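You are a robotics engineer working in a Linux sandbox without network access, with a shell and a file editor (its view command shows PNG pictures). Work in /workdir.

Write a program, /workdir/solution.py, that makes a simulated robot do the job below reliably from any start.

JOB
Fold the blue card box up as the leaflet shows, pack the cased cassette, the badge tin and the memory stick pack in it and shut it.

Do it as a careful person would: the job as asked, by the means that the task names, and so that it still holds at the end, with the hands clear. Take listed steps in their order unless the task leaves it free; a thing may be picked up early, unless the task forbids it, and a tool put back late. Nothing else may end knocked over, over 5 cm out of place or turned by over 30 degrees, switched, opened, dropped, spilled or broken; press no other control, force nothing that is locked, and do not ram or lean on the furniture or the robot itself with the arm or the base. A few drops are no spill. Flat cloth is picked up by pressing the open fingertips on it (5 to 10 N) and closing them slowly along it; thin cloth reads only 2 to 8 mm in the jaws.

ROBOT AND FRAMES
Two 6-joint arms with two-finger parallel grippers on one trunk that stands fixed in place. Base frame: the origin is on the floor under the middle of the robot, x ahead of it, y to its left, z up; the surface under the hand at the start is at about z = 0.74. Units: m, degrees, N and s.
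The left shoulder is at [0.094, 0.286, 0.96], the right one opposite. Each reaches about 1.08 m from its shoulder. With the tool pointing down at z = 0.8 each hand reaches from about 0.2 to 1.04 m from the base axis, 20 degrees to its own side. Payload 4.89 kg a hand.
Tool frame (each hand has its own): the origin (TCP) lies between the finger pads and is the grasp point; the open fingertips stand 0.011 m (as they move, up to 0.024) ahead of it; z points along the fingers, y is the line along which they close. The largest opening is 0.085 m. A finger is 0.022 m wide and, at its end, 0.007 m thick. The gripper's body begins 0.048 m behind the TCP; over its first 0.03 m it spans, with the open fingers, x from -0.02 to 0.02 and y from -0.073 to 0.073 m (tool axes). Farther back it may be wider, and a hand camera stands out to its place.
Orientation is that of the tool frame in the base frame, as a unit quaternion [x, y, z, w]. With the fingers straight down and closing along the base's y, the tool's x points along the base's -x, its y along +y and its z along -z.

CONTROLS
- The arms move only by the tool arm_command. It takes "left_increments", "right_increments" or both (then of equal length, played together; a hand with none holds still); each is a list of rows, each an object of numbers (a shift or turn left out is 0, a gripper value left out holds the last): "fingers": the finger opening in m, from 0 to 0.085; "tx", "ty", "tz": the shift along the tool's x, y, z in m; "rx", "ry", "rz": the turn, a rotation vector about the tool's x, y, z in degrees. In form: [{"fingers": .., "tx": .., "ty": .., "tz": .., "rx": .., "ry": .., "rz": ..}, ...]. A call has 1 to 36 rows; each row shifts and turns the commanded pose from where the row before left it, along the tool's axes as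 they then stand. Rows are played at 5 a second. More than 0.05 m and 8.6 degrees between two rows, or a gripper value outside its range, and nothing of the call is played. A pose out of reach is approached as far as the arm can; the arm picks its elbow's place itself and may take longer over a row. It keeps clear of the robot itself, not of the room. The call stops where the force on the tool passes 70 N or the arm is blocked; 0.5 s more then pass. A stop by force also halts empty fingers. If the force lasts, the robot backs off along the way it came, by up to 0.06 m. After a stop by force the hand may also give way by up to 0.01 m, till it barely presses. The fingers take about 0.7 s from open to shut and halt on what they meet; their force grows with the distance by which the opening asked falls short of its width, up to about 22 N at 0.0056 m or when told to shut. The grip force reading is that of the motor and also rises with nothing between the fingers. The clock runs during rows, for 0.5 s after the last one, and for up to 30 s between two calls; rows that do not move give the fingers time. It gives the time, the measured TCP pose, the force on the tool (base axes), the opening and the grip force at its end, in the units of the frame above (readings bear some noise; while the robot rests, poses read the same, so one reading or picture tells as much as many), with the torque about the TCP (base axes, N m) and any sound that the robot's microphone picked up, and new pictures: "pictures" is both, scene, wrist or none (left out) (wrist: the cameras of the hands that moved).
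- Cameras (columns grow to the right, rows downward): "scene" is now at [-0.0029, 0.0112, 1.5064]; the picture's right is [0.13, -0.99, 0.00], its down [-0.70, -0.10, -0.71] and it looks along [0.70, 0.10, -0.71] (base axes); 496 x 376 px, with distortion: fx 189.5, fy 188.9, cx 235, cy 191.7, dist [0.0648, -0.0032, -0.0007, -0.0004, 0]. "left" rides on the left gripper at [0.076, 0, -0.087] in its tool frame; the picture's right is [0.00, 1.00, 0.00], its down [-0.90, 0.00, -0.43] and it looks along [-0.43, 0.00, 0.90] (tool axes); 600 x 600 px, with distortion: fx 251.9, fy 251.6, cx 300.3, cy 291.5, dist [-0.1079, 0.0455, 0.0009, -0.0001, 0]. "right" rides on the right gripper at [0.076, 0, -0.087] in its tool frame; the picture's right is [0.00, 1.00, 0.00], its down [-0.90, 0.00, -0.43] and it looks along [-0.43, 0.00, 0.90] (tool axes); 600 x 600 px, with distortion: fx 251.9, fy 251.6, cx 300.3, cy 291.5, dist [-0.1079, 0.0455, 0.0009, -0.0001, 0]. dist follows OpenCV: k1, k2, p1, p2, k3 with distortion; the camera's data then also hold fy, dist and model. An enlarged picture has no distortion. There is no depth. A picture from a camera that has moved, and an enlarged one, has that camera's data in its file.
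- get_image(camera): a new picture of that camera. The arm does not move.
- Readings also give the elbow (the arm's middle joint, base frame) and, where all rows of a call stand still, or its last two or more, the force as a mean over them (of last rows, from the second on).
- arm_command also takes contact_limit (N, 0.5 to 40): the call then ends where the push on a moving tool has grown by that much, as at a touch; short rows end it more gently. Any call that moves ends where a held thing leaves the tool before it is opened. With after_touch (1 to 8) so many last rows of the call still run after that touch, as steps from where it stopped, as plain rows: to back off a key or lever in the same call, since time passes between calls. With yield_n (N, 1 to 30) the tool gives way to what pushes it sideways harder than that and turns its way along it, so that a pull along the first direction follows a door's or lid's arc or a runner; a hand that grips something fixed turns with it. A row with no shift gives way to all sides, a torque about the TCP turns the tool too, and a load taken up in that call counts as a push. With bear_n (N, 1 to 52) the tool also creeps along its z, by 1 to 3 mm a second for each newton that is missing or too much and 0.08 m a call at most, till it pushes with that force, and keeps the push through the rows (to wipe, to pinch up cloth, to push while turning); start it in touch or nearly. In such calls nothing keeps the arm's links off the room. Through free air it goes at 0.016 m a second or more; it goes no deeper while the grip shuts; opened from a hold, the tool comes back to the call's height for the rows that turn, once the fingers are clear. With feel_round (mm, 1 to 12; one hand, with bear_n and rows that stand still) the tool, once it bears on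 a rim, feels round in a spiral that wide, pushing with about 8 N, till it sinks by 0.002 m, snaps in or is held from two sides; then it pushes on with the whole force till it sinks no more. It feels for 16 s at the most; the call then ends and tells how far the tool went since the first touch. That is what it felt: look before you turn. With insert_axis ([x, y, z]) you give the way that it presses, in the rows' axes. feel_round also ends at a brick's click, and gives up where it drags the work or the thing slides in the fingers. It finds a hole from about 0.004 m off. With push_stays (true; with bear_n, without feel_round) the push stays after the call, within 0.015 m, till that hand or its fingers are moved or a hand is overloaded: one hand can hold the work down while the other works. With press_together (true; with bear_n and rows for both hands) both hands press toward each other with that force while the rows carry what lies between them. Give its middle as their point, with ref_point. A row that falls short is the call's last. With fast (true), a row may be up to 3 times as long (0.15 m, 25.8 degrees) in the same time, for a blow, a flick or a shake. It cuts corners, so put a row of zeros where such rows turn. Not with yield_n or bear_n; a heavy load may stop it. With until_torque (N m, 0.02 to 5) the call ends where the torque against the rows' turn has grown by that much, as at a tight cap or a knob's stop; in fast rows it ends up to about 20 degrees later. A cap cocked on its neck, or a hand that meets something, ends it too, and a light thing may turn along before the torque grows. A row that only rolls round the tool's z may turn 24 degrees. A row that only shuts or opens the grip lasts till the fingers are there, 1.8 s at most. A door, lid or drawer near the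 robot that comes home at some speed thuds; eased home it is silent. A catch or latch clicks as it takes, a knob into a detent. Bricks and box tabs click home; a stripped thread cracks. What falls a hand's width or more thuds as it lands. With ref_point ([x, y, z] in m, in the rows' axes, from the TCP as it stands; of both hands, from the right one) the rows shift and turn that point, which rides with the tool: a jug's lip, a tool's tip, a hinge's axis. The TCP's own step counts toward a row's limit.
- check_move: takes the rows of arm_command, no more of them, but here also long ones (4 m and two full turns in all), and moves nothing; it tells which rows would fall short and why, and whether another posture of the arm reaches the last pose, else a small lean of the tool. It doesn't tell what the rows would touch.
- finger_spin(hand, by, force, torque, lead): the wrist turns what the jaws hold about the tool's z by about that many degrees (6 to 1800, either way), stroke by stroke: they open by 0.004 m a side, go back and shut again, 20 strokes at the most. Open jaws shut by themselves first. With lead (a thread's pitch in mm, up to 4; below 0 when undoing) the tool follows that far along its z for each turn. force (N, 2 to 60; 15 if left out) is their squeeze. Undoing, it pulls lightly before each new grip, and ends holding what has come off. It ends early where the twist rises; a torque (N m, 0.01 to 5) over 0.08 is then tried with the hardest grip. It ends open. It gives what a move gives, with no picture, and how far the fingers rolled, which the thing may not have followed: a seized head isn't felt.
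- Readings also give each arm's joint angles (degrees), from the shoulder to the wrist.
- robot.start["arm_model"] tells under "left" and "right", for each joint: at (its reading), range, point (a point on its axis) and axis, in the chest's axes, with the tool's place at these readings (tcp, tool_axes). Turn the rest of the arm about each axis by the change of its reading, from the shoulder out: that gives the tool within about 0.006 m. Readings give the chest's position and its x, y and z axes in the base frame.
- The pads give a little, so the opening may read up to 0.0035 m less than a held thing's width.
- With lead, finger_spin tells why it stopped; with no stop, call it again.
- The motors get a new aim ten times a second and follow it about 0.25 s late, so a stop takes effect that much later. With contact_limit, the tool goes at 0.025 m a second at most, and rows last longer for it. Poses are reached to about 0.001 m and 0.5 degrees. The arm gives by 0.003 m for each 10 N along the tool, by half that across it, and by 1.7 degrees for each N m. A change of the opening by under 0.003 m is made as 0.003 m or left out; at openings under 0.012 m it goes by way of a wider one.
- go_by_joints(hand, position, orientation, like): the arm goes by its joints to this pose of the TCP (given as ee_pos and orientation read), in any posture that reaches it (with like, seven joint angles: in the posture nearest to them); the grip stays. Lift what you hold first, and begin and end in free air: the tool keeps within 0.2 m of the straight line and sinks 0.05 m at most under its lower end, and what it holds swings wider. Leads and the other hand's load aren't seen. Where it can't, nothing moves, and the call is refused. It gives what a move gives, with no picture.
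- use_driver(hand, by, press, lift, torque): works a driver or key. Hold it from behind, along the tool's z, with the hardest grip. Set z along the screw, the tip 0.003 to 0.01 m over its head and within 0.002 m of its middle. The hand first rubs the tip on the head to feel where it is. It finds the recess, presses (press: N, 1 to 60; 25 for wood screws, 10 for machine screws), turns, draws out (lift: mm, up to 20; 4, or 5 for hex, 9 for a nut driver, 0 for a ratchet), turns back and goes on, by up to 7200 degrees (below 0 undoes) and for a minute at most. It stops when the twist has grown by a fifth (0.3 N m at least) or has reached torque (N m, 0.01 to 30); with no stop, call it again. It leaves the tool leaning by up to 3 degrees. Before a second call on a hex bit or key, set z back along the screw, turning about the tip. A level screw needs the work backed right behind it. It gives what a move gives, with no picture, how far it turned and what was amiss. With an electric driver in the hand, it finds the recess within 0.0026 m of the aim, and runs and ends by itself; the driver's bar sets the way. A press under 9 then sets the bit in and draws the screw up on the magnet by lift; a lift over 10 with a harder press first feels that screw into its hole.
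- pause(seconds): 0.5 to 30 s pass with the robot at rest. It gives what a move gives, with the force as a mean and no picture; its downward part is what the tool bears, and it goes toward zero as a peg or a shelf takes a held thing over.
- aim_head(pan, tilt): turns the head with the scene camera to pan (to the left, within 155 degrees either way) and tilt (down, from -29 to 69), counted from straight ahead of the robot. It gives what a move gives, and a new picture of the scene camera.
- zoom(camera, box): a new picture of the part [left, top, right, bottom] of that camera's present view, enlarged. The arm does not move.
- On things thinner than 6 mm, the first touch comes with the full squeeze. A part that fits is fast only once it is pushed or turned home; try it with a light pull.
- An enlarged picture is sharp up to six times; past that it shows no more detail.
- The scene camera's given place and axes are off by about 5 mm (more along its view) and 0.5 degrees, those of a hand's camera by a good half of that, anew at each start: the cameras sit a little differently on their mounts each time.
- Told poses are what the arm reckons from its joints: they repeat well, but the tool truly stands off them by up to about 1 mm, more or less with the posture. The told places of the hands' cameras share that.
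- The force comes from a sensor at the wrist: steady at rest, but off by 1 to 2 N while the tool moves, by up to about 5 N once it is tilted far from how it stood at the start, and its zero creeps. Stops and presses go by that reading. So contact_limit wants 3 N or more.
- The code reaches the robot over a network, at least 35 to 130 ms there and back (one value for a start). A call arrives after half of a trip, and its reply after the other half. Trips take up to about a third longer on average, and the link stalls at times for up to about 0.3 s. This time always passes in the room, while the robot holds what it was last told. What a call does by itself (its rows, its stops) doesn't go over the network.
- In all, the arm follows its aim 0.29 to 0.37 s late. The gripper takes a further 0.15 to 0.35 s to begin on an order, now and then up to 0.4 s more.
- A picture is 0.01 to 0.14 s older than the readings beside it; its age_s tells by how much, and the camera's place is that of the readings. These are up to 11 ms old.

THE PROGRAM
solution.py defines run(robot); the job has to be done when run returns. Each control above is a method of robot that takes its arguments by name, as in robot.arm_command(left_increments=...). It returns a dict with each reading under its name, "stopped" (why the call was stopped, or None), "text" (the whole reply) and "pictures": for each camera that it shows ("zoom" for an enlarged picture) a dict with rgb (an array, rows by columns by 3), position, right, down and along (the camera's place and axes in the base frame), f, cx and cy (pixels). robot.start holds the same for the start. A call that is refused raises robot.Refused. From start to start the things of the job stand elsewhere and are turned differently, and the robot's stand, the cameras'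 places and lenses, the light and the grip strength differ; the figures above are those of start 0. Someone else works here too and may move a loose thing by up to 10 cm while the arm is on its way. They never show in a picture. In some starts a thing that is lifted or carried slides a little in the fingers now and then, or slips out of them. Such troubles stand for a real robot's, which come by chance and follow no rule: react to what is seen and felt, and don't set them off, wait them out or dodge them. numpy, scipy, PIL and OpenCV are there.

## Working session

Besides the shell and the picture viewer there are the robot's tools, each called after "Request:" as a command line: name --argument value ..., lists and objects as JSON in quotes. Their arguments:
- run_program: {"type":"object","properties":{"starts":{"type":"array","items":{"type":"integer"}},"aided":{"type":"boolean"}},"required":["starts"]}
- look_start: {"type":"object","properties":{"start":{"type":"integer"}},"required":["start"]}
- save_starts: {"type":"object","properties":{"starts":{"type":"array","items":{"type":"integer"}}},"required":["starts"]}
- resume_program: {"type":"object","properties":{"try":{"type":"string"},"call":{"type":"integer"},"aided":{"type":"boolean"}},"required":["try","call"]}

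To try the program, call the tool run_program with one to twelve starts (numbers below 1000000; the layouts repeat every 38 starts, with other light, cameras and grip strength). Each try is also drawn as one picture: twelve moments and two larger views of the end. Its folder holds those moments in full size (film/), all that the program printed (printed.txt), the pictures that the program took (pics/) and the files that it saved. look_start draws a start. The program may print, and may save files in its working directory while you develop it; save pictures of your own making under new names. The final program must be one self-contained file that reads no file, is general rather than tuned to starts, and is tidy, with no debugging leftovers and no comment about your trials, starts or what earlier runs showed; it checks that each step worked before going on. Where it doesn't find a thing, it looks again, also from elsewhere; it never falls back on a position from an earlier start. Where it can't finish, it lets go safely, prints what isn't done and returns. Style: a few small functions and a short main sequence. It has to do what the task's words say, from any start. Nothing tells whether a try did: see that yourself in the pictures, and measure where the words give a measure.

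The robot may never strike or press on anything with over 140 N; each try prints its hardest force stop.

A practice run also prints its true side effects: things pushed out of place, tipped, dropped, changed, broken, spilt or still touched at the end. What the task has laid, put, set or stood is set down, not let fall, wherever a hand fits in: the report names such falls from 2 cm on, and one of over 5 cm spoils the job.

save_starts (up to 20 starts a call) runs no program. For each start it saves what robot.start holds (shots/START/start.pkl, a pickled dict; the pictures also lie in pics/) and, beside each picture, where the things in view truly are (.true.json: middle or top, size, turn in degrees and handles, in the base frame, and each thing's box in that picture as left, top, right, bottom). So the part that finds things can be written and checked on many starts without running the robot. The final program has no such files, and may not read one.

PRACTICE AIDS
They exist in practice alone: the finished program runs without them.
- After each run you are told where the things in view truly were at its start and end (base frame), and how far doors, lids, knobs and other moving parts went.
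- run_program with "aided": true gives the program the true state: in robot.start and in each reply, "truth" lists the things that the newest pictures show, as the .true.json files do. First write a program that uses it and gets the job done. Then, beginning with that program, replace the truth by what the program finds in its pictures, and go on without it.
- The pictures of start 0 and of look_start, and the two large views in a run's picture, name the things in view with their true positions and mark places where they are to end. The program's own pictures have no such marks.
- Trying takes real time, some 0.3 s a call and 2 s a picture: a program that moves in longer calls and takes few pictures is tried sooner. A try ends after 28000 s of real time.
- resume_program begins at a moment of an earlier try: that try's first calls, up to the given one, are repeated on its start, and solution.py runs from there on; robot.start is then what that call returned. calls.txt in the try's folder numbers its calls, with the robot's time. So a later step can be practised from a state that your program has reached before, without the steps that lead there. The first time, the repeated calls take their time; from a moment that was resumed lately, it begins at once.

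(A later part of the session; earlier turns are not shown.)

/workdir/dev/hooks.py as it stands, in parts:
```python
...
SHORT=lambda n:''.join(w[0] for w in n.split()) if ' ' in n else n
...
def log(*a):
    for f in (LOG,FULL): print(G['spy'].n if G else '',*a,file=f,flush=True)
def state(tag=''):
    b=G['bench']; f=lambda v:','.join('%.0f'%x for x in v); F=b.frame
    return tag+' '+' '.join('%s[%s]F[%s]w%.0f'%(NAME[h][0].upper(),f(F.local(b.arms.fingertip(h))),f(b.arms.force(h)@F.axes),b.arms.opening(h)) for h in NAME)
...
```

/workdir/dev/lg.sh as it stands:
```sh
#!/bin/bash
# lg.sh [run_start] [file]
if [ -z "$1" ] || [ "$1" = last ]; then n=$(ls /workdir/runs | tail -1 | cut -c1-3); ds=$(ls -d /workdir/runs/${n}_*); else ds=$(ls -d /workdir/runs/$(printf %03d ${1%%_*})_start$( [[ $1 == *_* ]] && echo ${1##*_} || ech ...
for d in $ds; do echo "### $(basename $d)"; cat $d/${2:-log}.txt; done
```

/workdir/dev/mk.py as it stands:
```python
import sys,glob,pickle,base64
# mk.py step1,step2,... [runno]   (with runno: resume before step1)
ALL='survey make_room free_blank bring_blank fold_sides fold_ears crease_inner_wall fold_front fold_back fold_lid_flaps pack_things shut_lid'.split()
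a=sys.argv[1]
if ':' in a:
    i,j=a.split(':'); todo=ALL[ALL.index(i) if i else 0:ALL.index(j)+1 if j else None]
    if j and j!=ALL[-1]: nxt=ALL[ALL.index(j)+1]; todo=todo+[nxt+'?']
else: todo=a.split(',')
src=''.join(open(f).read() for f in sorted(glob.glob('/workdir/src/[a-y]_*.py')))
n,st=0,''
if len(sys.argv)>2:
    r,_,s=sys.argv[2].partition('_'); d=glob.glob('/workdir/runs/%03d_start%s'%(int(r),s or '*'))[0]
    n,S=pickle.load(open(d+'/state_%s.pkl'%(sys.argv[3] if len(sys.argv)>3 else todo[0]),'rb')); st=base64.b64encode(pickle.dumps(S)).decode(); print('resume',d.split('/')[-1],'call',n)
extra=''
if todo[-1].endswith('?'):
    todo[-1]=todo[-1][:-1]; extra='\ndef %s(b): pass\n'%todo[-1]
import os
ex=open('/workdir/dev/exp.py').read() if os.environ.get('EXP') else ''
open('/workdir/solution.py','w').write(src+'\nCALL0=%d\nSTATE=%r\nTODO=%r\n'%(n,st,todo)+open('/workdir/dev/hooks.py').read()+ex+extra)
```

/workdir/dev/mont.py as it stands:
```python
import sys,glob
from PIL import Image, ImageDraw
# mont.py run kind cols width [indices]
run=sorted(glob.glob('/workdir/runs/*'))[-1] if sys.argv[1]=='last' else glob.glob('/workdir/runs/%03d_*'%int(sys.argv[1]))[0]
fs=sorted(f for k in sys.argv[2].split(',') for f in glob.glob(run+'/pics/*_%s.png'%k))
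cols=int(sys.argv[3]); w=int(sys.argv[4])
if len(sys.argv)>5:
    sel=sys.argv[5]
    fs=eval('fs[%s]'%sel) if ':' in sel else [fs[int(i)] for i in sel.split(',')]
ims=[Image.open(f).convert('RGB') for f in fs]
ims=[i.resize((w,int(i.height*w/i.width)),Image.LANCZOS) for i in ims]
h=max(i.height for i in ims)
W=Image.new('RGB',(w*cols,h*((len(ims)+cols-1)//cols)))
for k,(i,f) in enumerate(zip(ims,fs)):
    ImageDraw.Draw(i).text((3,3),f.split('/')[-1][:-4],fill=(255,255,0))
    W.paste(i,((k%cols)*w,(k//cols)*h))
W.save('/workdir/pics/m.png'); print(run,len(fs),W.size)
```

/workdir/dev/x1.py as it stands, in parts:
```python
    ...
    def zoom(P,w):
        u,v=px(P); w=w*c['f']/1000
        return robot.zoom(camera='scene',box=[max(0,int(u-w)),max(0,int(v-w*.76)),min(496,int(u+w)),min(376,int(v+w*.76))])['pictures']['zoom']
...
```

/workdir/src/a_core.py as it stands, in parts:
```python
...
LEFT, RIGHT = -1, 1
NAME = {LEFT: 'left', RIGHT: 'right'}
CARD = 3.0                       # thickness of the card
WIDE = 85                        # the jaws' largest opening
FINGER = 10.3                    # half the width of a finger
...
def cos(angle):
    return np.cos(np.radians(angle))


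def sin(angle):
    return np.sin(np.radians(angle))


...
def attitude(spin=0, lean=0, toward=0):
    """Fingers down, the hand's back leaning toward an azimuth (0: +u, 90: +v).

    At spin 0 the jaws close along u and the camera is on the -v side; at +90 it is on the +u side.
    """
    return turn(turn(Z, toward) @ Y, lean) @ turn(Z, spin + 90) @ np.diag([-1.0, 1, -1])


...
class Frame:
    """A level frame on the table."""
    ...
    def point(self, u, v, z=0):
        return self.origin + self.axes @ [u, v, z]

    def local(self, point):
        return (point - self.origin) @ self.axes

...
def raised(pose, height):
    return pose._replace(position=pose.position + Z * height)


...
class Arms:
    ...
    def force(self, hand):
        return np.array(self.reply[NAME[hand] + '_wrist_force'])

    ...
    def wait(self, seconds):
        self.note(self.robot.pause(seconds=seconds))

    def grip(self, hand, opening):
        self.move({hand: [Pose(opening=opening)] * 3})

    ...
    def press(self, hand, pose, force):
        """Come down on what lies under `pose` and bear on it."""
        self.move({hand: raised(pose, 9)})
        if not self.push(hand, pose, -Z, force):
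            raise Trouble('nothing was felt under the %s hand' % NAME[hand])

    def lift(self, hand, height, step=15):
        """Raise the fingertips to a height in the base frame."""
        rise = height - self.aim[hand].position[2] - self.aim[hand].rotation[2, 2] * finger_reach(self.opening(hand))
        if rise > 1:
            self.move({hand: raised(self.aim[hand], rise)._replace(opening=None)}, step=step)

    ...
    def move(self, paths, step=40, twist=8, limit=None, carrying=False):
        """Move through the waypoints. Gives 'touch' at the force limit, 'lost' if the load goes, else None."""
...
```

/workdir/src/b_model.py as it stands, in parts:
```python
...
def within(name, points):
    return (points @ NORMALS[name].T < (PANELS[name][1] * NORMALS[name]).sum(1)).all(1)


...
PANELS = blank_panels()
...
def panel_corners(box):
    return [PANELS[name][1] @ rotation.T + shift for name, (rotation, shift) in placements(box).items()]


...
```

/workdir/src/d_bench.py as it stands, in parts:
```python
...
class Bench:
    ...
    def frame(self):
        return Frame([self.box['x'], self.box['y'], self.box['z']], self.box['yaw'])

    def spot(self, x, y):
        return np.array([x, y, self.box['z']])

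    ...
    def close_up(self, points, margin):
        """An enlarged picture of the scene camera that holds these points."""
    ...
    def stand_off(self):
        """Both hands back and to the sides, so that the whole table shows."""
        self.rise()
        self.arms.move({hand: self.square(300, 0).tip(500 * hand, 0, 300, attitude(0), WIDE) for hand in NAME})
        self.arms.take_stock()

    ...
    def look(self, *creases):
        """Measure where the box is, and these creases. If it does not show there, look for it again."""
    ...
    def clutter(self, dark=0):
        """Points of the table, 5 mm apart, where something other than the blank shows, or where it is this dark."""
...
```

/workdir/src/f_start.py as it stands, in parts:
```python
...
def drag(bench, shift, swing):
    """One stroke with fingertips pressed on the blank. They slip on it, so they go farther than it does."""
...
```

View /workdir/pics/m.png

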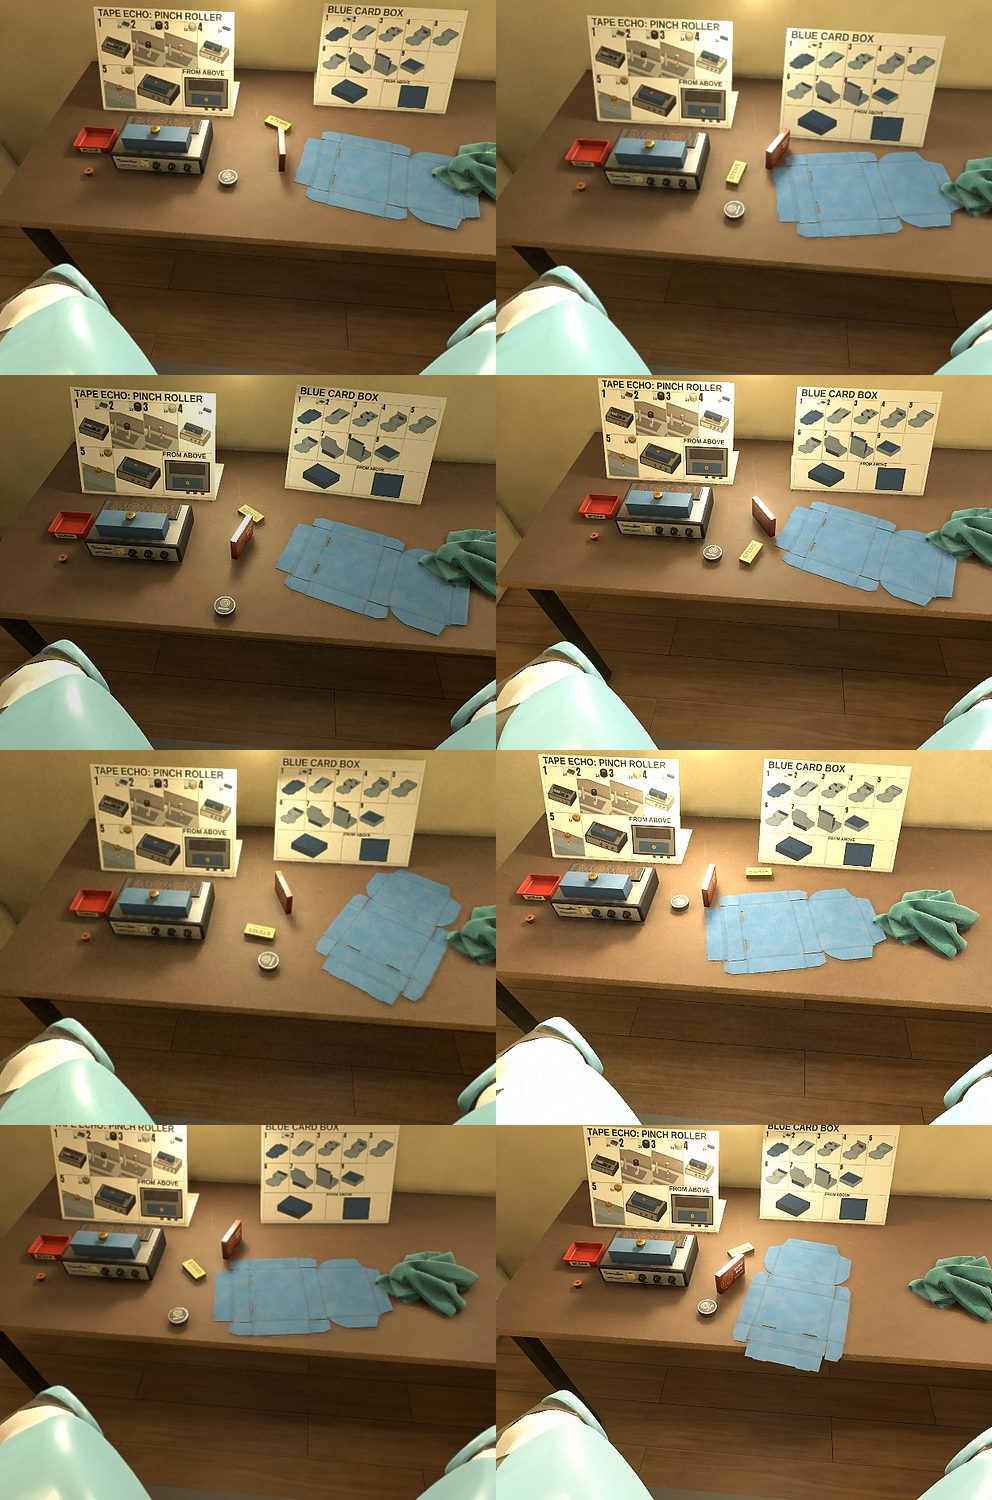

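```bash
cd /workdir; cat > dev/exp.py <<'E'
def shirt(b,tag=''):
    b.close_up([b.spot(580,-680),b.spot(860,-260)],10); T=G['spy'].T; t=T.get('teal t-shirt'); x=T.get('blue card box')
    if t:
        P=np.array([t['centre']]+t['own_corners']+[t['neck']])*1000
        if 'P0' not in G: G['P0']=P; log('shirt0',P[:,:2].ravel(),{k:v for k,v in t.items() if k not in('own_corners','neck','centre')})
        log('shirt',tag,np.linalg.norm(P-G['P0'],axis=1),t.get('yaw'),x and (x['centre'][:2],x['yaw']),*['%s=%.0f'%(SHORT(n[14:]),u['now']) for n,u in sorted(T.items()) if n.startswith('blue card box ') and abs(u.get('now',0))>2])
def exp(bench):
    arms=bench.arms
    bench.look(); bench.stand_off(); shirt(bench)
    points = np.array([bench.spot(x, y) for x, y in bench.clutter()])
    covered = points[np.any([within(name, bench.frame.local(points)) for name in PANELS], 0)]
    tip=covered[covered[:,1]>covered[:,1].max()-25].mean(0); log(len(covered),tip,bench.frame.local(tip))
    corner = Frame(tip, -90)
    held=attitude(90,10,0)
    pinch = corner.tip(8, 0, CARD + 1, held, 70, 0)
    hold=corner.tip(-60,0,CARD+5,attitude(0,35,190),0)
    arms.move({RIGHT: [raised(pinch, 120), raised(pinch, 45)],LEFT:raised(hold,60)})
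    bench.robot.get_image(camera='right')
    arms.press(LEFT,hold,45); log(state('held'))
    arms.move({RIGHT: raised(pinch,-3)}, step=5)
    arms.grip(RIGHT, 0); log(state('pinched')); shirt(bench)
    for z in range(20,141,15):
        r=arms.move({RIGHT: corner.tip(8+z*0.2, 0, z, held)}, step=3)
        log(state('up%d'%z))
        if np.linalg.norm(arms.force(RIGHT))>40: break
        if z%30==20: shirt(bench)
    bench.robot.get_image(camera='left')
    arms.lift(LEFT,800); log(state('released')); shirt(bench)
    drag(bench,Y*120,0); log(state('dragged')); shirt(bench)
    arms.move({RIGHT: [corner.tip(8,0,12,held)]},step=8); arms.grip(RIGHT,WIDE); bench.stand_off(); shirt(bench)
E
EXP=1 python3 dev/mk.py exp 48_47 bring_blank
```

```text
resume 048_start47 call 111
```

Request:
resume_program --try "048_start47" --call 111 --aided true

```text
start 47: the program ran to its end; ended at 293 s after 44 calls; force stops 0; side effects: none; picture: runs/052_start47/film.png
truly, at the start (base frame, m): blue card box middle [0.646, -0.172, 0.742], turned 162.0 degrees; cased cassette middle [0.687, 0.114, 0.775], turned -18.0 degrees; blue card box inside top [0.645, -0.174, 0.744], turned 162.0 degrees; badge tin middle [0.476, 0.132, 0.749], turned -93.0 degrees; memory stick pack middle [0.803, 0.103, 0.748], turned 52.0 degrees; cover nut middle [0.654, 0.39, 0.855], turned -90.0 degrees; head cover middle [0.654, 0.39, 0.827], turned -90.0 degrees; tape echo mix knob middle [0.6, 0.306, 0.778], turned to 135.0 degrees (shut 0.0, open 270.0); tape echo repeat knob middle [0.6, 0.348, 0.778], turned to 135.0 degrees (shut 0.0, open 270.0); tape echo middle [0.689, 0.39, 0.8], turned -90.0 degrees; tape echo time knob middle [0.6, 0.39, 0.778],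 turned to 135.0 degrees (shut 0.0, open 270.0); blue card box left lid wing middle [0.687, -0.393, 0.743], turned to -0.0 degrees (shut 90.0, open 0.0); teal t-shirt middle [0.674, -0.508, 0.767], its own corners (two of the hem, then the upper outer ends) [[0.62, -0.531, 0.746], [0.646, -0.484, 0.742], [0.684, -0.541, 0.741], [0.672, -0.361, 0.748]], the middle of its top edge [0.715, -0.47, 0.742], 20% lying open; blue card box lid middle [0.585, -0.356, 0.743], turned to -0.0 degrees (shut 90.0, open 0.0); blue card box left back ear middle [0.727, -0.303, 0.743], turned to -0.0 degrees (shut 90.0, open 0.0); blue card box back wall middle [0.614, -0.266, 0.743], turned to 0.1 degrees (shut 90.0, open 0.0)
truly, at the end (base frame, m): blue card box middle [0.631, -0.152, 0.742], turned 163.0 degrees; cased cassette middle [0.488, 0.382, 0.775], turned 0.0 degrees; blue card box inside top [0.63, -0.153, 0.743], turned 163.0 degrees; badge tin middle [0.488, 0.291, 0.749], turned -101.0 degrees; memory stick pack middle [0.489, 0.201, 0.748], turned 0.0 degrees; blue card box right lid wing middle [0.469, -0.307, 0.744], turned to -0.0 degrees (shut 90.0, open 0.0); blue card box lid flap middle [0.548, -0.422, 0.746], turned to 1.1 degrees (shut 90.0, open 0.0); cover nut middle [0.654, 0.39, 0.855], turned -90.0 degrees; cracked pinch roller middle [0.59, 0.58, 0.747], turned -90.0 degrees; head cover middle [0.654, 0.39, 0.827], turned -90.0 degrees; tape echo repeat knob middle [0.6, 0.348, 0.778], turned to 135.0 degrees (shut 0.0, open 270.0); blue card box lid middle [0.574, -0.336, 0.744], turned to 0.6 degrees (shut 90.0, open 0.0)
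truly, parts that move: tape echo mix knob turns from 0 (shut) to 270 (open) degrees: 135 at the start, 135 to 135 on the way, 135 at the end; tape echo repeat knob turns from 0 (shut) to 270 (open) degrees: 135 at the start, 135 to 135 on the way, 135 at the end; tape echo time knob turns from 0 (shut) to 270 (open) degrees: 135 at the start, 135 to 135 on the way, 135 at the end; blue card box left lid wing turns from 90 (shut) to 0 (open) degrees: -0 at the start, -0 to 1 on the way, 0.8 at the end; blue card box lid turns from 90 (shut) to 0 (open) degrees: -0 at the start, -0 to 1.6 on the way, 0.6 at the end; blue card box left back ear turns from 90 (shut) to 0 (open) degrees: -0 at the start, -0 to -0 on the way, 0 at the end; blue card box back wall turns from 90 (shut) to 0 (open) degrees: 0.1 at the start, -0.3 to 0.8 on the way, 0.6 at the end; blue card box right lid wing turns from 90 (shut) to 0 (open) degrees: -0 at the start, -0 to -0 on the way, -0 at the end
```

```bash
cd /workdir; dev/lg.sh; python3 dev/mont.py last zoom,left,right 4 400 2:
```

```text
### 052_start47
111 == exp t=0
113 look 0.72 645.0,-172.4,-198.4 T(646,-172,162,0)
116 198 [ 670.1 -392.   739.6] [-93.1 200.5  -0. ]
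124 held L[-71,144,5]F[7,-6,44]w0 R[-94,211,57]F[-1,-0,0]w70
126 pinched L[-72,144,5]F[4,-2,42]w0 R[-92,210,8]F[8,3,20]w9
127 shirt0 [ 674. -507.  619. -531.  646. -484.  684. -541.  670. -364.  715. -470.] {'name': 'teal t-shirt', 'corners': [[0.55, -0.543, 0.745], [0.682, -0.641, 0.771], [0.79, -0.473, 0.743], [0.659, -0.362, 0.748]], 'top_z': 0.82, 'lies_open': 0.2}
127 shirt  [0. 0. 0. 0. 0. 0.] None ([0.646, -0.173], 162.0)
128 up20 L[-72,144,5]F[5,-3,43]w0 R[-95,213,19]F[-0,-1,-1]w8
129 shirt  [2.4 0.  0.  0.  3.3 0. ] None ([0.646, -0.173], 162.0)
130 up35 L[-72,144,5]F[5,-3,43]w0 R[-97,216,33]F[-0,-1,-3]w8
131 up50 L[-72,145,5]F[5,-3,43]w0 R[-98,219,48]F[-1,0,-1]w7
132 shirt  [6.8 0.  0.  0.  5.  0. ] None ([0.646, -0.173], 162.0)
133 up65 L[-72,145,5]F[4,-3,43]w0 R[-99,222,63]F[0,0,-2]w7
134 up80 L[-72,144,5]F[4,-3,43]w0 R[-100,225,78]F[0,1,-3]w7
135 shirt  [10.6  1.   0.   0.   5.2  0. ] None ([0.646, -0.173], 162.0)
136 up95 L[-72,144,5]F[4,-3,43]w0 R[-101,228,92]F[1,1,-5]w7
137 up110 L[-72,144,5]F[4,-3,43]w0 R[-102,231,107]F[1,1,-4]w5
138 shirt  [15.3  2.   1.   0.   4.6  0. ] None ([0.646, -0.173], 162.0) lf=3
139 up125 L[-72,144,5]F[4,-2,43]w0 R[-103,234,122]F[1,1,-4]w4
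140   STOP stopped in row 5 (right hand): the held thing left the tool; the commanded pose is now the
141 up140 L[-74,145,5]F[8,-1,40]w0 R[-104,234,140]F[-0,0,-1]w0
142 shirt  [2.2 5.1 3.2 0.  5.  0. ] None ([0.647, -0.174], 162.0)
144 released L[-74,144,59]F[-1,-1,1]w0 R[-105,235,140]F[-1,0,-1]w0
145 shirt  [15.2 16.8 17.7  4.1 34.6 12.8] None ([0.637, -0.207], 161.0)
148 dragged L[4,-18,5]F[-2,4,11]w41 R[-142,349,140]F[-1,-0,-1]w0
149 shirt  [ 5.5 25.  25.6 10.  39.7  9.5] None ([0.636, -0.129], 164.0)
155 done t=293
/workdir/runs/052_start47 13 (1600, 1600)
```

View /workdir/pics/m.png

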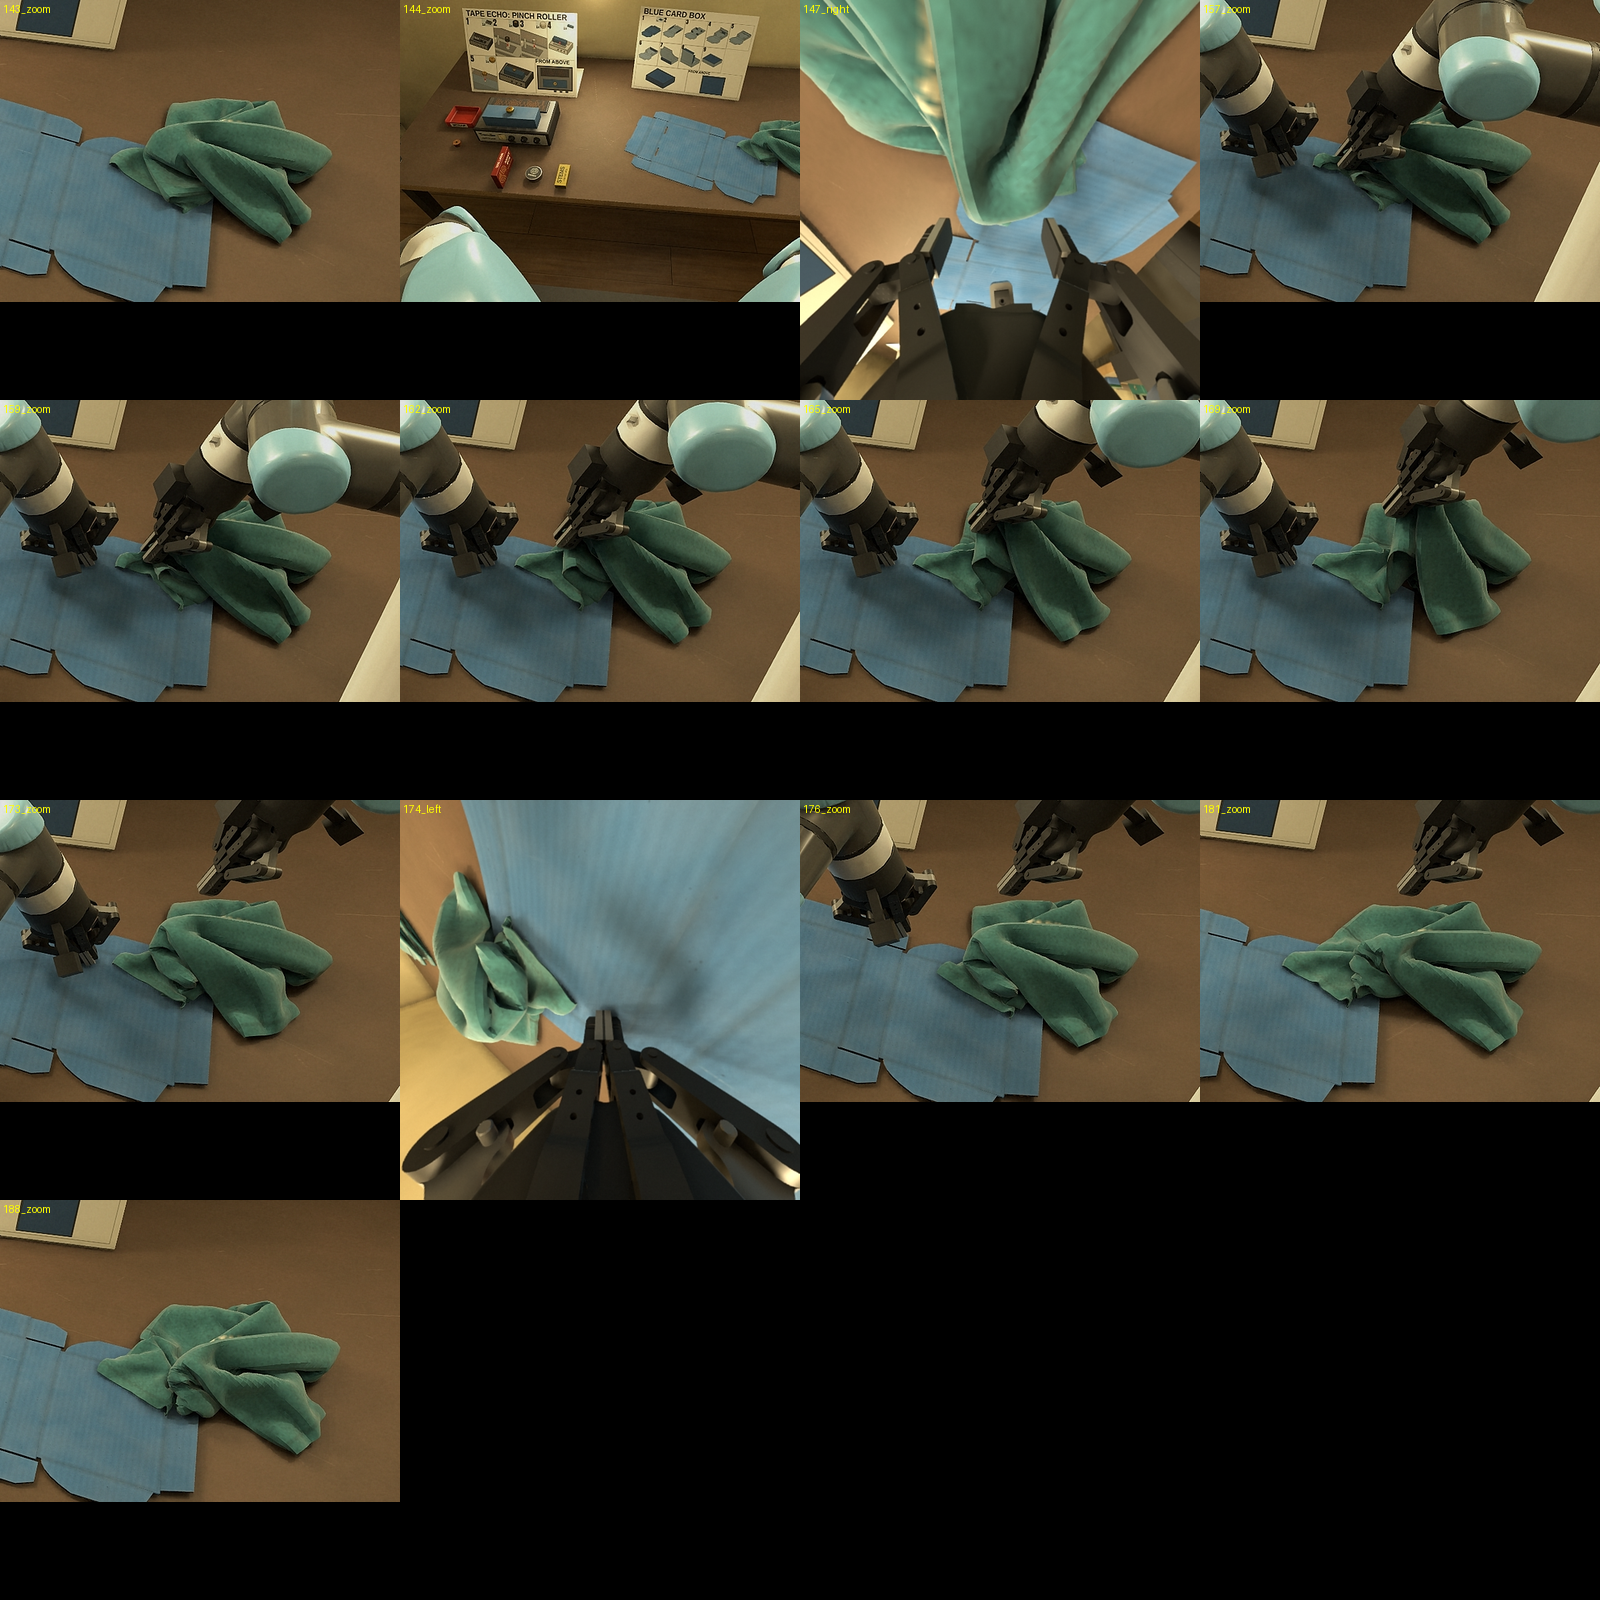

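```bash
cd /workdir; cat >> dev/exp.py <<'E'
def exp(bench):
    arms=bench.arms
    bench.stand_off(); shirt(bench)
    c=Frame(bench.spot(650,-400),-90)
    for tow,sp in ((215,-55),(270,0),(180,-90),(300,30)):
        h=LEFT if tow<250 else RIGHT
        p=c.tip(75*cos(tow),75*sin(tow),30,attitude(sp,35,tow),WIDE)
        arms.move({h:[raised(p,100),p]})
        bench.robot.zoom(camera=NAME[h],box=[140,60,460,380])
        bench.stand_off()
E
EXP=1 python3 dev/mk.py exp 48_47 bring_blank
```

```text
resume 048_start47 call 111
```

Request:
resume_program --try "048_start47" --call 111 --aided true

```text
start 47: the program ran to its end; ended at 266 s after 18 calls; force stops 0; side effects: none; picture: runs/053_start47/film.png
truly, at the start (base frame, m): blue card box middle [0.646, -0.172, 0.742], turned 162.0 degrees; cased cassette middle [0.687, 0.114, 0.775], turned -18.0 degrees; blue card box inside top [0.645, -0.174, 0.744], turned 162.0 degrees; badge tin middle [0.476, 0.132, 0.749], turned -93.0 degrees; memory stick pack middle [0.803, 0.103, 0.748], turned 52.0 degrees; cover nut middle [0.654, 0.39, 0.855], turned -90.0 degrees; head cover middle [0.654, 0.39, 0.827], turned -90.0 degrees; tape echo mix knob middle [0.6, 0.306, 0.778], turned to 135.0 degrees (shut 0.0, open 270.0); tape echo repeat knob middle [0.6, 0.348, 0.778], turned to 135.0 degrees (shut 0.0, open 270.0); tape echo middle [0.689, 0.39, 0.8], turned -90.0 degrees; tape echo time knob middle [0.6, 0.39, 0.778], turned to 135.0 degrees (shut 0.0, open 270.0); blue card box left lid wing middle [0.687, -0.393, 0.743], turned to -0.0 degrees (shut 90.0, open 0.0); teal t-shirt middle [0.674, -0.508, 0.767], its own corners (two of the hem, then the upper outer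 ends) [[0.62, -0.531, 0.746], [0.646, -0.484, 0.742], [0.684, -0.541, 0.741], [0.672, -0.361, 0.748]], the middle of its top edge [0.715, -0.47, 0.742], 20% lying open; blue card box lid middle [0.585, -0.356, 0.743], turned to -0.0 degrees (shut 90.0, open 0.0); blue card box left back ear middle [0.727, -0.303, 0.743], turned to -0.0 degrees (shut 90.0, open 0.0); blue card box back wall middle [0.614, -0.266, 0.743], turned to 0.1 degrees (shut 90.0, open 0.0)
truly, at the end (base frame, m): blue card box middle [0.646, -0.172, 0.742], turned 162.0 degrees; cased cassette middle [0.488, 0.382, 0.775], turned 0.0 degrees; blue card box inside top [0.645, -0.174, 0.743], turned 162.0 degrees; badge tin middle [0.488, 0.291, 0.749], turned -101.0 degrees; memory stick pack middle [0.489, 0.201, 0.748], turned 0.0 degrees; blue card box right lid wing middle [0.48, -0.324, 0.743], turned to -0.0 degrees (shut 90.0, open 0.0); blue card box lid flap middle [0.556, -0.441, 0.745], turned to -0.0 degrees (shut 90.0, open 0.0); cover nut middle [0.654, 0.39, 0.855], turned -90.0 degrees; tape echo time knob middle [0.6, 0.39, 0.778], turned to 135.0 degrees (shut 0.0, open 270.0); cracked pinch roller middle [0.59, 0.58, 0.747], turned -90.0 degrees; head cover middle [0.654, 0.39, 0.827], turned -90.0 degrees; tape echo repeat knob middle [0.6, 0.348, 0.778], turned to 135.0 degrees (shut 0.0, open 270.0); blue card box lid middle [0.585, -0.356, 0.743], turned to 0.0 degrees (shut 90.0, open 0.0)
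truly, parts that move: tape echo mix knob turns from 0 (shut) to 270 (open) degrees: 135 at the start, 135 to 135 on the way, 135 at the end; tape echo repeat knob turns from 0 (shut) to 270 (open) degrees: 135 at the start, 135 to 135 on the way, 135 at the end; tape echo time knob turns from 0 (shut) to 270 (open) degrees: 135 at the start, 135 to 135 on the way, 135 at the end; blue card box left lid wing turns from 90 (shut) to 0 (open) degrees: -0 at the start, -0 to -0 on the way, -0 at the end; blue card box lid turns from 90 (shut) to 0 (open) degrees: -0 at the start, -0 to -0 on the way, 0 at the end; blue card box left back ear turns from 90 (shut) to 0 (open) degrees: -0 at the start, -0 to -0 on the way, 0 at the end; blue card box back wall turns from 90 (shut) to 0 (open) degrees: 0.1 at the start, 0.1 to 0.8 on the way, 0.8 at the end; blue card box right front ear turns from 90 (shut) to 0 (open) degrees: 0.2 at the start, 0.2 to 0.2 on the way, 0.2 at the end
```

```bash
cd /workdir; dev/lg.sh; python3 dev/mont.py last zoom 2 600 -4:
```

```text
### 053_start47
111 == exp t=0
129 done t=266
/workdir/runs/053_start47 4 (1200, 1200)
```

View /workdir/pics/m.png

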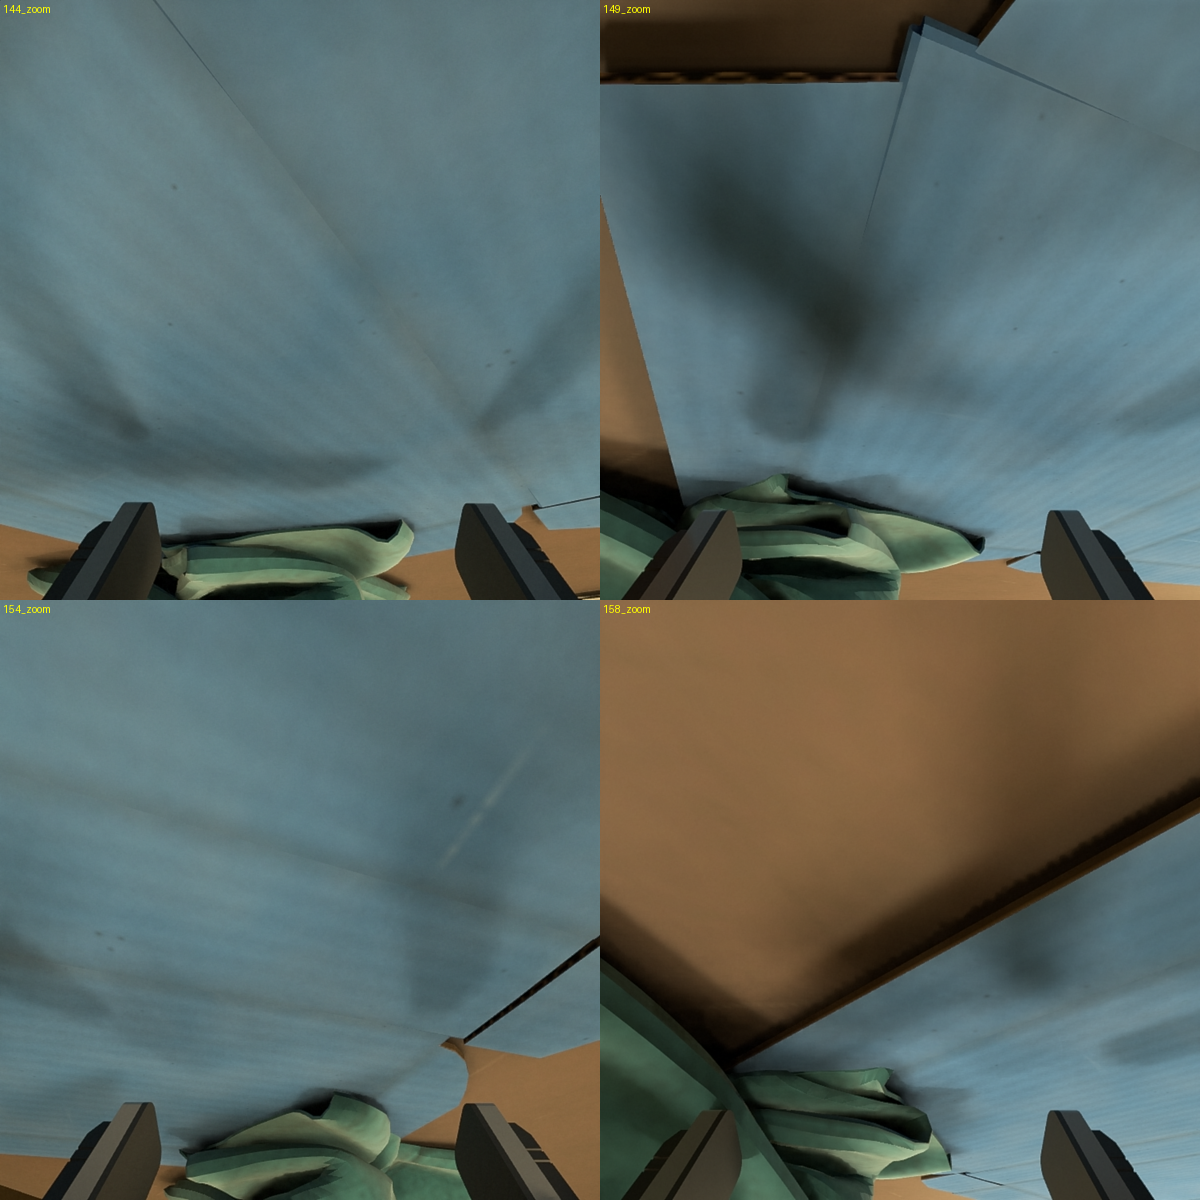

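```bash
cd /workdir; cat > dev/exp.py <<'E'
def shirt(b,tag=''):
    b.close_up([b.spot(580,-720),b.spot(860,-230)],10); T=G['spy'].T; t=T.get('teal t-shirt'); x=T.get('blue card box')
    s=''
    if t:
        P=np.array([t['centre']]+t['own_corners']+[t['neck']])*1000
        if 'P0' not in G: G['P0']=P; log('shirt0',P[:,:2].ravel())
        s=str((P-G['P0'])[0,:2])+str(np.linalg.norm(P-G['P0'],axis=1)[1:])
    log('shirt',tag,s,x and (x['centre'][:2],x['yaw']),*['%s=%.0f/z%.0f'%(SHORT(n[14:]),u['now'],1000*u['centre'][2]) for n,u in sorted(T.items()) if n.startswith('blue card box ') and 'now' in u and (abs(u['now'])>2 or u['centre'][2]>0.7435)])
def exp(bench):
    arms=bench.arms
    bench.look(); bench.stand_off(); shirt(bench)
    points = np.array([bench.spot(x, y) for x, y in bench.clutter()])
    covered = points[np.any([within(name, bench.frame.local(points)) for name in PANELS], 0)]
    tip=covered[covered[:,1]>covered[:,1].max()-25].mean(0); log(len(covered),tip,bench.frame.local(tip),covered.mean(0))
    corner = Frame(bench.spot(covered[:,0].mean(),covered[:,1].max()+25), -90)
    held=attitude(90,10,180)
    hold=Frame(bench.frame.point(0,-20),-90).tip(0,0,CARD+FINGER*sin(20),attitude(-90,20,180),WIDE)
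    at=lambda u,z=CARD+1:corner.tip(u,0,z,held,30)
    arms.move({RIGHT: [raised(at(0), 120), raised(at(0), 30)],LEFT:raised(hold,60)})
    arms.press(LEFT,hold,55); log(state('held'))
    arms.move({RIGHT: at(0)}, step=5)
    for u in range(15,166,15):
        r=arms.move({RIGHT: at(u)}, step=3)
        log(state('u%d'%u))
        if np.linalg.norm(arms.force(RIGHT))>45: break
        if u%30==0: shirt(bench)
    arms.move({RIGHT: at(u-60,20)},step=5); arms.lift(RIGHT,860)
    arms.move({LEFT: raised(hold,6)},step=3); arms.lift(LEFT,800); log(state('released')); shirt(bench)
    drag(bench,Y*100,0); log(state('dragged')); shirt(bench)
    bench.stand_off(); shirt(bench)
E
EXP=1 python3 dev/mk.py exp 48_47 bring_blank
```

```text
resume 048_start47 call 111
```

Request:
resume_program --try "048_start47" --call 111 --aided true

```text
start 47: the program ran to its end; ended at 289 s after 42 calls; force stops 0; side effects: merch tee was pushed out of place; picture: runs/054_start47/film.png
truly, at the start (base frame, m): blue card box middle [0.646, -0.172, 0.742], turned 162.0 degrees; cased cassette middle [0.687, 0.114, 0.775], turned -18.0 degrees; blue card box inside top [0.645, -0.174, 0.744], turned 162.0 degrees; badge tin middle [0.476, 0.132, 0.749], turned -93.0 degrees; memory stick pack middle [0.803, 0.103, 0.748], turned 52.0 degrees; cover nut middle [0.654, 0.39, 0.855], turned -90.0 degrees; head cover middle [0.654, 0.39, 0.827], turned -90.0 degrees; tape echo mix knob middle [0.6, 0.306, 0.778], turned to 135.0 degrees (shut 0.0, open 270.0); tape echo repeat knob middle [0.6, 0.348, 0.778], turned to 135.0 degrees (shut 0.0, open 270.0); tape echo middle [0.689, 0.39, 0.8], turned -90.0 degrees; tape echo time knob middle [0.6, 0.39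, 0.778], turned to 135.0 degrees (shut 0.0, open 270.0); blue card box left lid wing middle [0.687, -0.393, 0.743], turned to -0.0 degrees (shut 90.0, open 0.0); teal t-shirt middle [0.674, -0.508, 0.767], its own corners (two of the hem, then the upper outer ends) [[0.62, -0.531, 0.746], [0.646, -0.484, 0.742], [0.684, -0.541, 0.741], [0.672, -0.361, 0.748]], the middle of its top edge [0.715, -0.47, 0.742], 20% lying open; blue card box lid middle [0.585, -0.356, 0.743], turned to -0.0 degrees (shut 90.0, open 0.0); blue card box left back ear middle [0.727, -0.303, 0.743], turned to -0.0 degrees (shut 90.0, open 0.0); blue card box back wall middle [0.614, -0.266, 0.743], turned to 0.1 degrees (shut 90.0, open 0.0)
truly, at the end (base frame, m): blue card box middle [0.598, -0.187, 0.742], turned 155.0 degrees; cased cassette middle [0.488, 0.382, 0.775], turned 0.0 degrees; blue card box inside top [0.598, -0.188, 0.743], turned 155.0 degrees; badge tin middle [0.488, 0.291, 0.749], turned -101.0 degrees; memory stick pack middle [0.489, 0.201, 0.748], turned 0.0 degrees; blue card box lid flap middle [0.478, -0.442, 0.748], turned to -0.9 degrees (shut 90.0, open 0.0); blue card box right lid wing middle [0.416, -0.317, 0.745], turned to -0.0 degrees (shut 90.0, open 0.0); blue card box lid middle [0.516, -0.361, 0.745], turned to 1.3 degrees (shut 90.0, open 0.0); cover nut middle [0.654, 0.39, 0.855], turned -90.0 degrees; tape echo time knob middle [0.6, 0.39, 0.778], turned to 135.0 degrees (shut 0.0, open 270.0); cracked pinch roller middle [0.59, 0.58, 0.747], turned -90.0 degrees; head cover middle [0.654, 0.39, 0.827], turned -90.0 degrees; teal t-shirt middle [0.617, -0.525, 0.761], its own corners (two of the hem, then the upper outer ends) [[0.575, -0.55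, 0.746], [0.601, -0.497, 0.741], [0.659, -0.531, 0.741], [0.594, -0.388, 0.75]], the middle of its top edge [0.668, -0.462, 0.742], 25% lying open; tape echo repeat knob middle [0.6, 0.348, 0.778], turned to 135.0 degrees (shut 0.0, open 270.0); blue card box right back ear middle [0.449, -0.225, 0.742], turned to 0.5 degrees (shut 90.0, open 0.0); blue card box left lid wing middle [0.613, -0.411, 0.745], turned to 0.7 degrees (shut 90.0, open 0.0)
truly, parts that move: tape echo mix knob turns from 0 (shut) to 270 (open) degrees: 135 at the start, 135 to 135 on the way, 135 at the end; tape echo repeat knob turns from 0 (shut) to 270 (open) degrees: 135 at the start, 135 to 135 on the way, 135 at the end; tape echo time knob turns from 0 (shut) to 270 (open) degrees: 135 at the start, 135 to 135 on the way, 135 at the end; blue card box left lid wing turns from 90 (shut) to 0 (open) degrees: -0 at the start, -2.1 to 1.1 on the way, 0.7 at the end; blue card box lid turns from 90 (shut) to 0 (open) degrees: -0 at the start, -3.5 to 1.3 on the way, 1.3 at the end; blue card box left back ear turns from 90 (shut) to 0 (open) degrees: -0 at the start, -0 to 1.3 on the way, 0.5 at the end; blue card box back wall turns from 90 (shut) to 0 (open) degrees: 0.1 at the start, 0.1 to 3.7 on the way, 0.6 at the end; blue card box right front ear turns from 90 (shut) to 0 (open) degrees: 0.2 at the start, 0.2 to 1.2 on the way, 0.4 at the end
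```

```bash
cd /workdir; dev/lg.sh; python3 dev/mont.py last zoom 3 400 -8:
```

```text
### 054_start47
111 == exp t=0
113 look 0.72 644.9,-172.3,-198.4 T(646,-172,162,0)
115 shirt   ([0.646, -0.172], 162.0) lf=-0/z745
116 198 [ 669.7 -392.4  739.6] [-92.9 201.   -0. ] [ 655.5 -425.6  739.6]
124 held L[1,-19,6]F[10,-4,50]w86 R[-67,170,36]F[-0,0,0]w30
126 u15 L[0,-19,6]F[10,-4,50]w86 R[-73,183,6]F[1,-2,2]w30
127 u30 L[0,-19,6]F[7,-3,51]w86 R[-77,197,6]F[1,-2,3]w30
128 shirt0 [ 674. -508.  620. -531.  646. -484.  684. -541.  671. -380.  715. -470.]
128 shirt  [0. 0.][0. 0. 0. 0. 0.] ([0.646, -0.173], 162.0) lf=0/z744
129 u45 L[0,-19,6]F[7,-2,51]w86 R[-82,212,6]F[2,-3,4]w30
130 u60 L[0,-19,6]F[7,-2,51]w86 R[-87,226,7]F[0,-5,3]w30
131 shirt  [ 0. -2.][ 0.  0.  0. 23.  0.] ([0.646, -0.173], 162.0) lf=0/z744
132 u75 L[0,-19,6]F[6,-3,51]w86 R[-92,239,8]F[2,-7,6]w30
133 u90 L[0,-19,6]F[6,-2,51]w86 R[-97,253,9]F[3,-8,7]w30
134 shirt  [-1. -8.][ 1.4  1.4  0.  26.2  1. ] ([0.646, -0.173], 162.0) lf=1/z744
135 u105 L[-0,-19,6]F[6,-2,51]w86 R[-101,268,9]F[2,-6,6]w30
136 u120 L[-0,-19,6]F[5,-2,51]w86 R[-105,282,9]F[3,-7,7]w30
137 shirt  [ -5. -20.][ 7.2  2.4  1.  25.2  7.1] ([0.646, -0.173], 162.0) bw=4/z743 llw=-1/z744 lid=-4/z745 lf=-5/z743
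138 u135 L[-0,-19,6]F[5,-2,51]w86 R[-110,298,8]F[3,-6,4]w30
139 u150 L[-0,-19,6]F[5,-1,50]w86 R[-115,312,8]F[3,-5,4]w30
140 shirt  [-10. -30.][13.9  7.3  1.  24.7 12. ] ([0.646, -0.173], 162.0) bw=3/z743 llw=-1/z745 lf=-5/z746
141 u165 L[-0,-19,6]F[5,-1,51]w86 R[-119,325,8]F[3,-8,4]w30
145 released L[2,-19,59]F[-1,-1,1]w85 R[-103,271,122]F[-0,1,-1]w30
146 shirt  [-57. -17.][49.  49.  34.  60.  54.6] ([0.628, -0.175], 151.0) llw=1/z746
149 dragged L[5,-13,5]F[-2,6,16]w42 R[-134,366,122]F[-0,0,-1]w30
150 shirt  [-46.  -1.][45.5 38.1 27.3 80.6 35.4] ([0.637, -0.095], 159.0)
153 shirt  [-57. -17.][48.8 46.9 26.9 77.6 47.7] ([0.598, -0.187], 155.0) llw=1/z745 lid=1/z745 lf=-1/z748 rlw=-0/z745
153 done t=289
/workdir/runs/054_start47 8 (1200, 906)
```

View /workdir/pics/m.png

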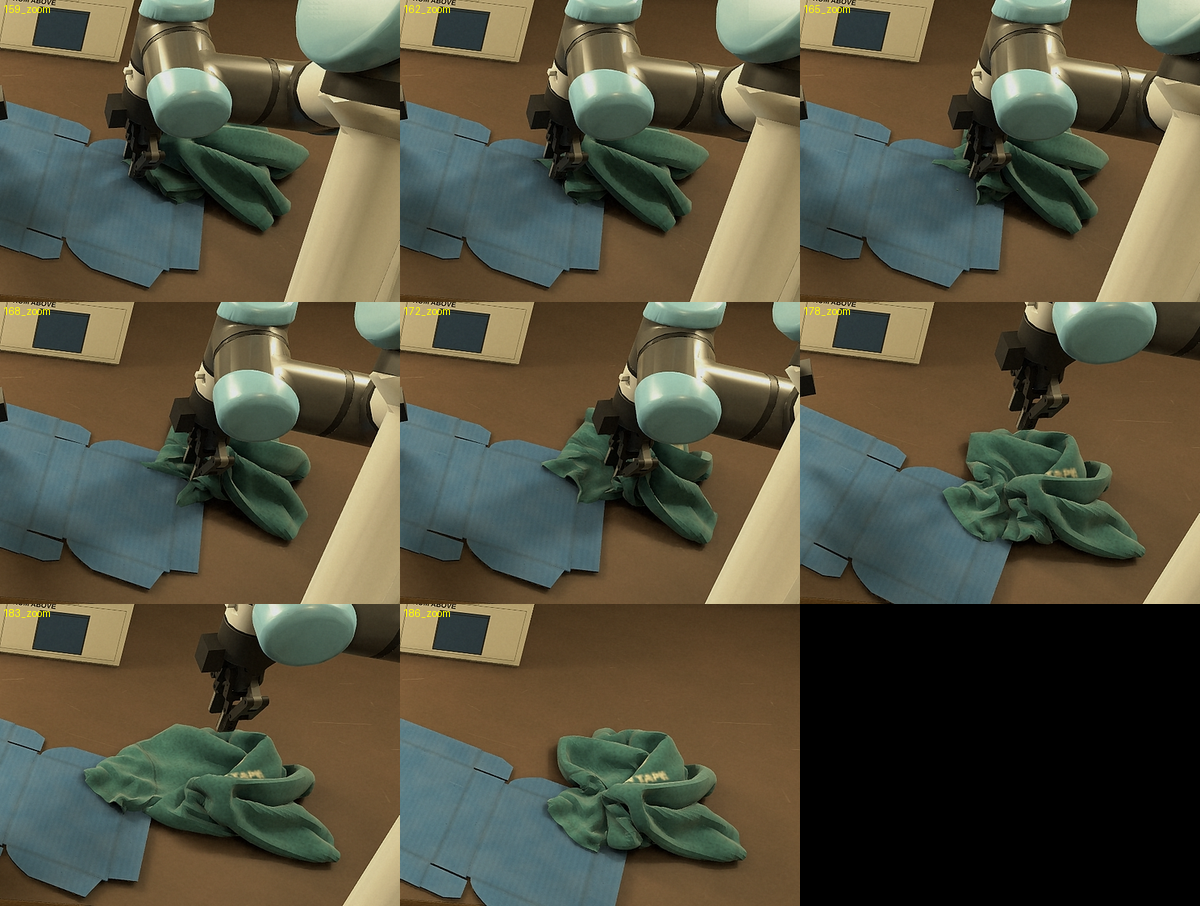

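```bash
cd /workdir; sed -i '/^def exp/,$d' dev/exp.py; cp dev/exp.py dev/exp_base.py; cat >> dev/exp.py <<'E'
def zs(b,tag):
    b.close_up(panel_corners(b.box),20); T=G['spy'].T
    log(tag,*['%s=%.1f/z%.0f'%(SHORT(n[14:]),u['now'],1000*u['centre'][2]) for n,u in sorted(T.items()) if 'lid' in n and 'now' in u])
def exp(bench):
    arms=bench.arms
    bench.look(); bench.stand_off(); shirt(bench); zs(bench,'start')
    F=bench.frame
    for u,v in ((-60,165),(-25,215),(5,255),(15,285)):
        p=Frame(F.point(u,v),-90).tip(0,0,CARD,attitude(90,8,230),0)
        arms.move({RIGHT:raised(p,100)})
        arms.press(RIGHT,p,55); arms.wait(1); log(state('pressed'))
        arms.move({RIGHT:raised(p,8)},step=3); bench.stand_off(); zs(bench,'after')
    shirt(bench)
    drag(bench,Y*80,0); log(state('dragged')); shirt(bench); zs(bench,'dragged')
    bench.stand_off(); shirt(bench); arms.wait(10); shirt(bench)
E
EXP=1 python3 dev/mk.py exp 48_47 bring_blank
```

```text
resume 048_start47 call 111
```

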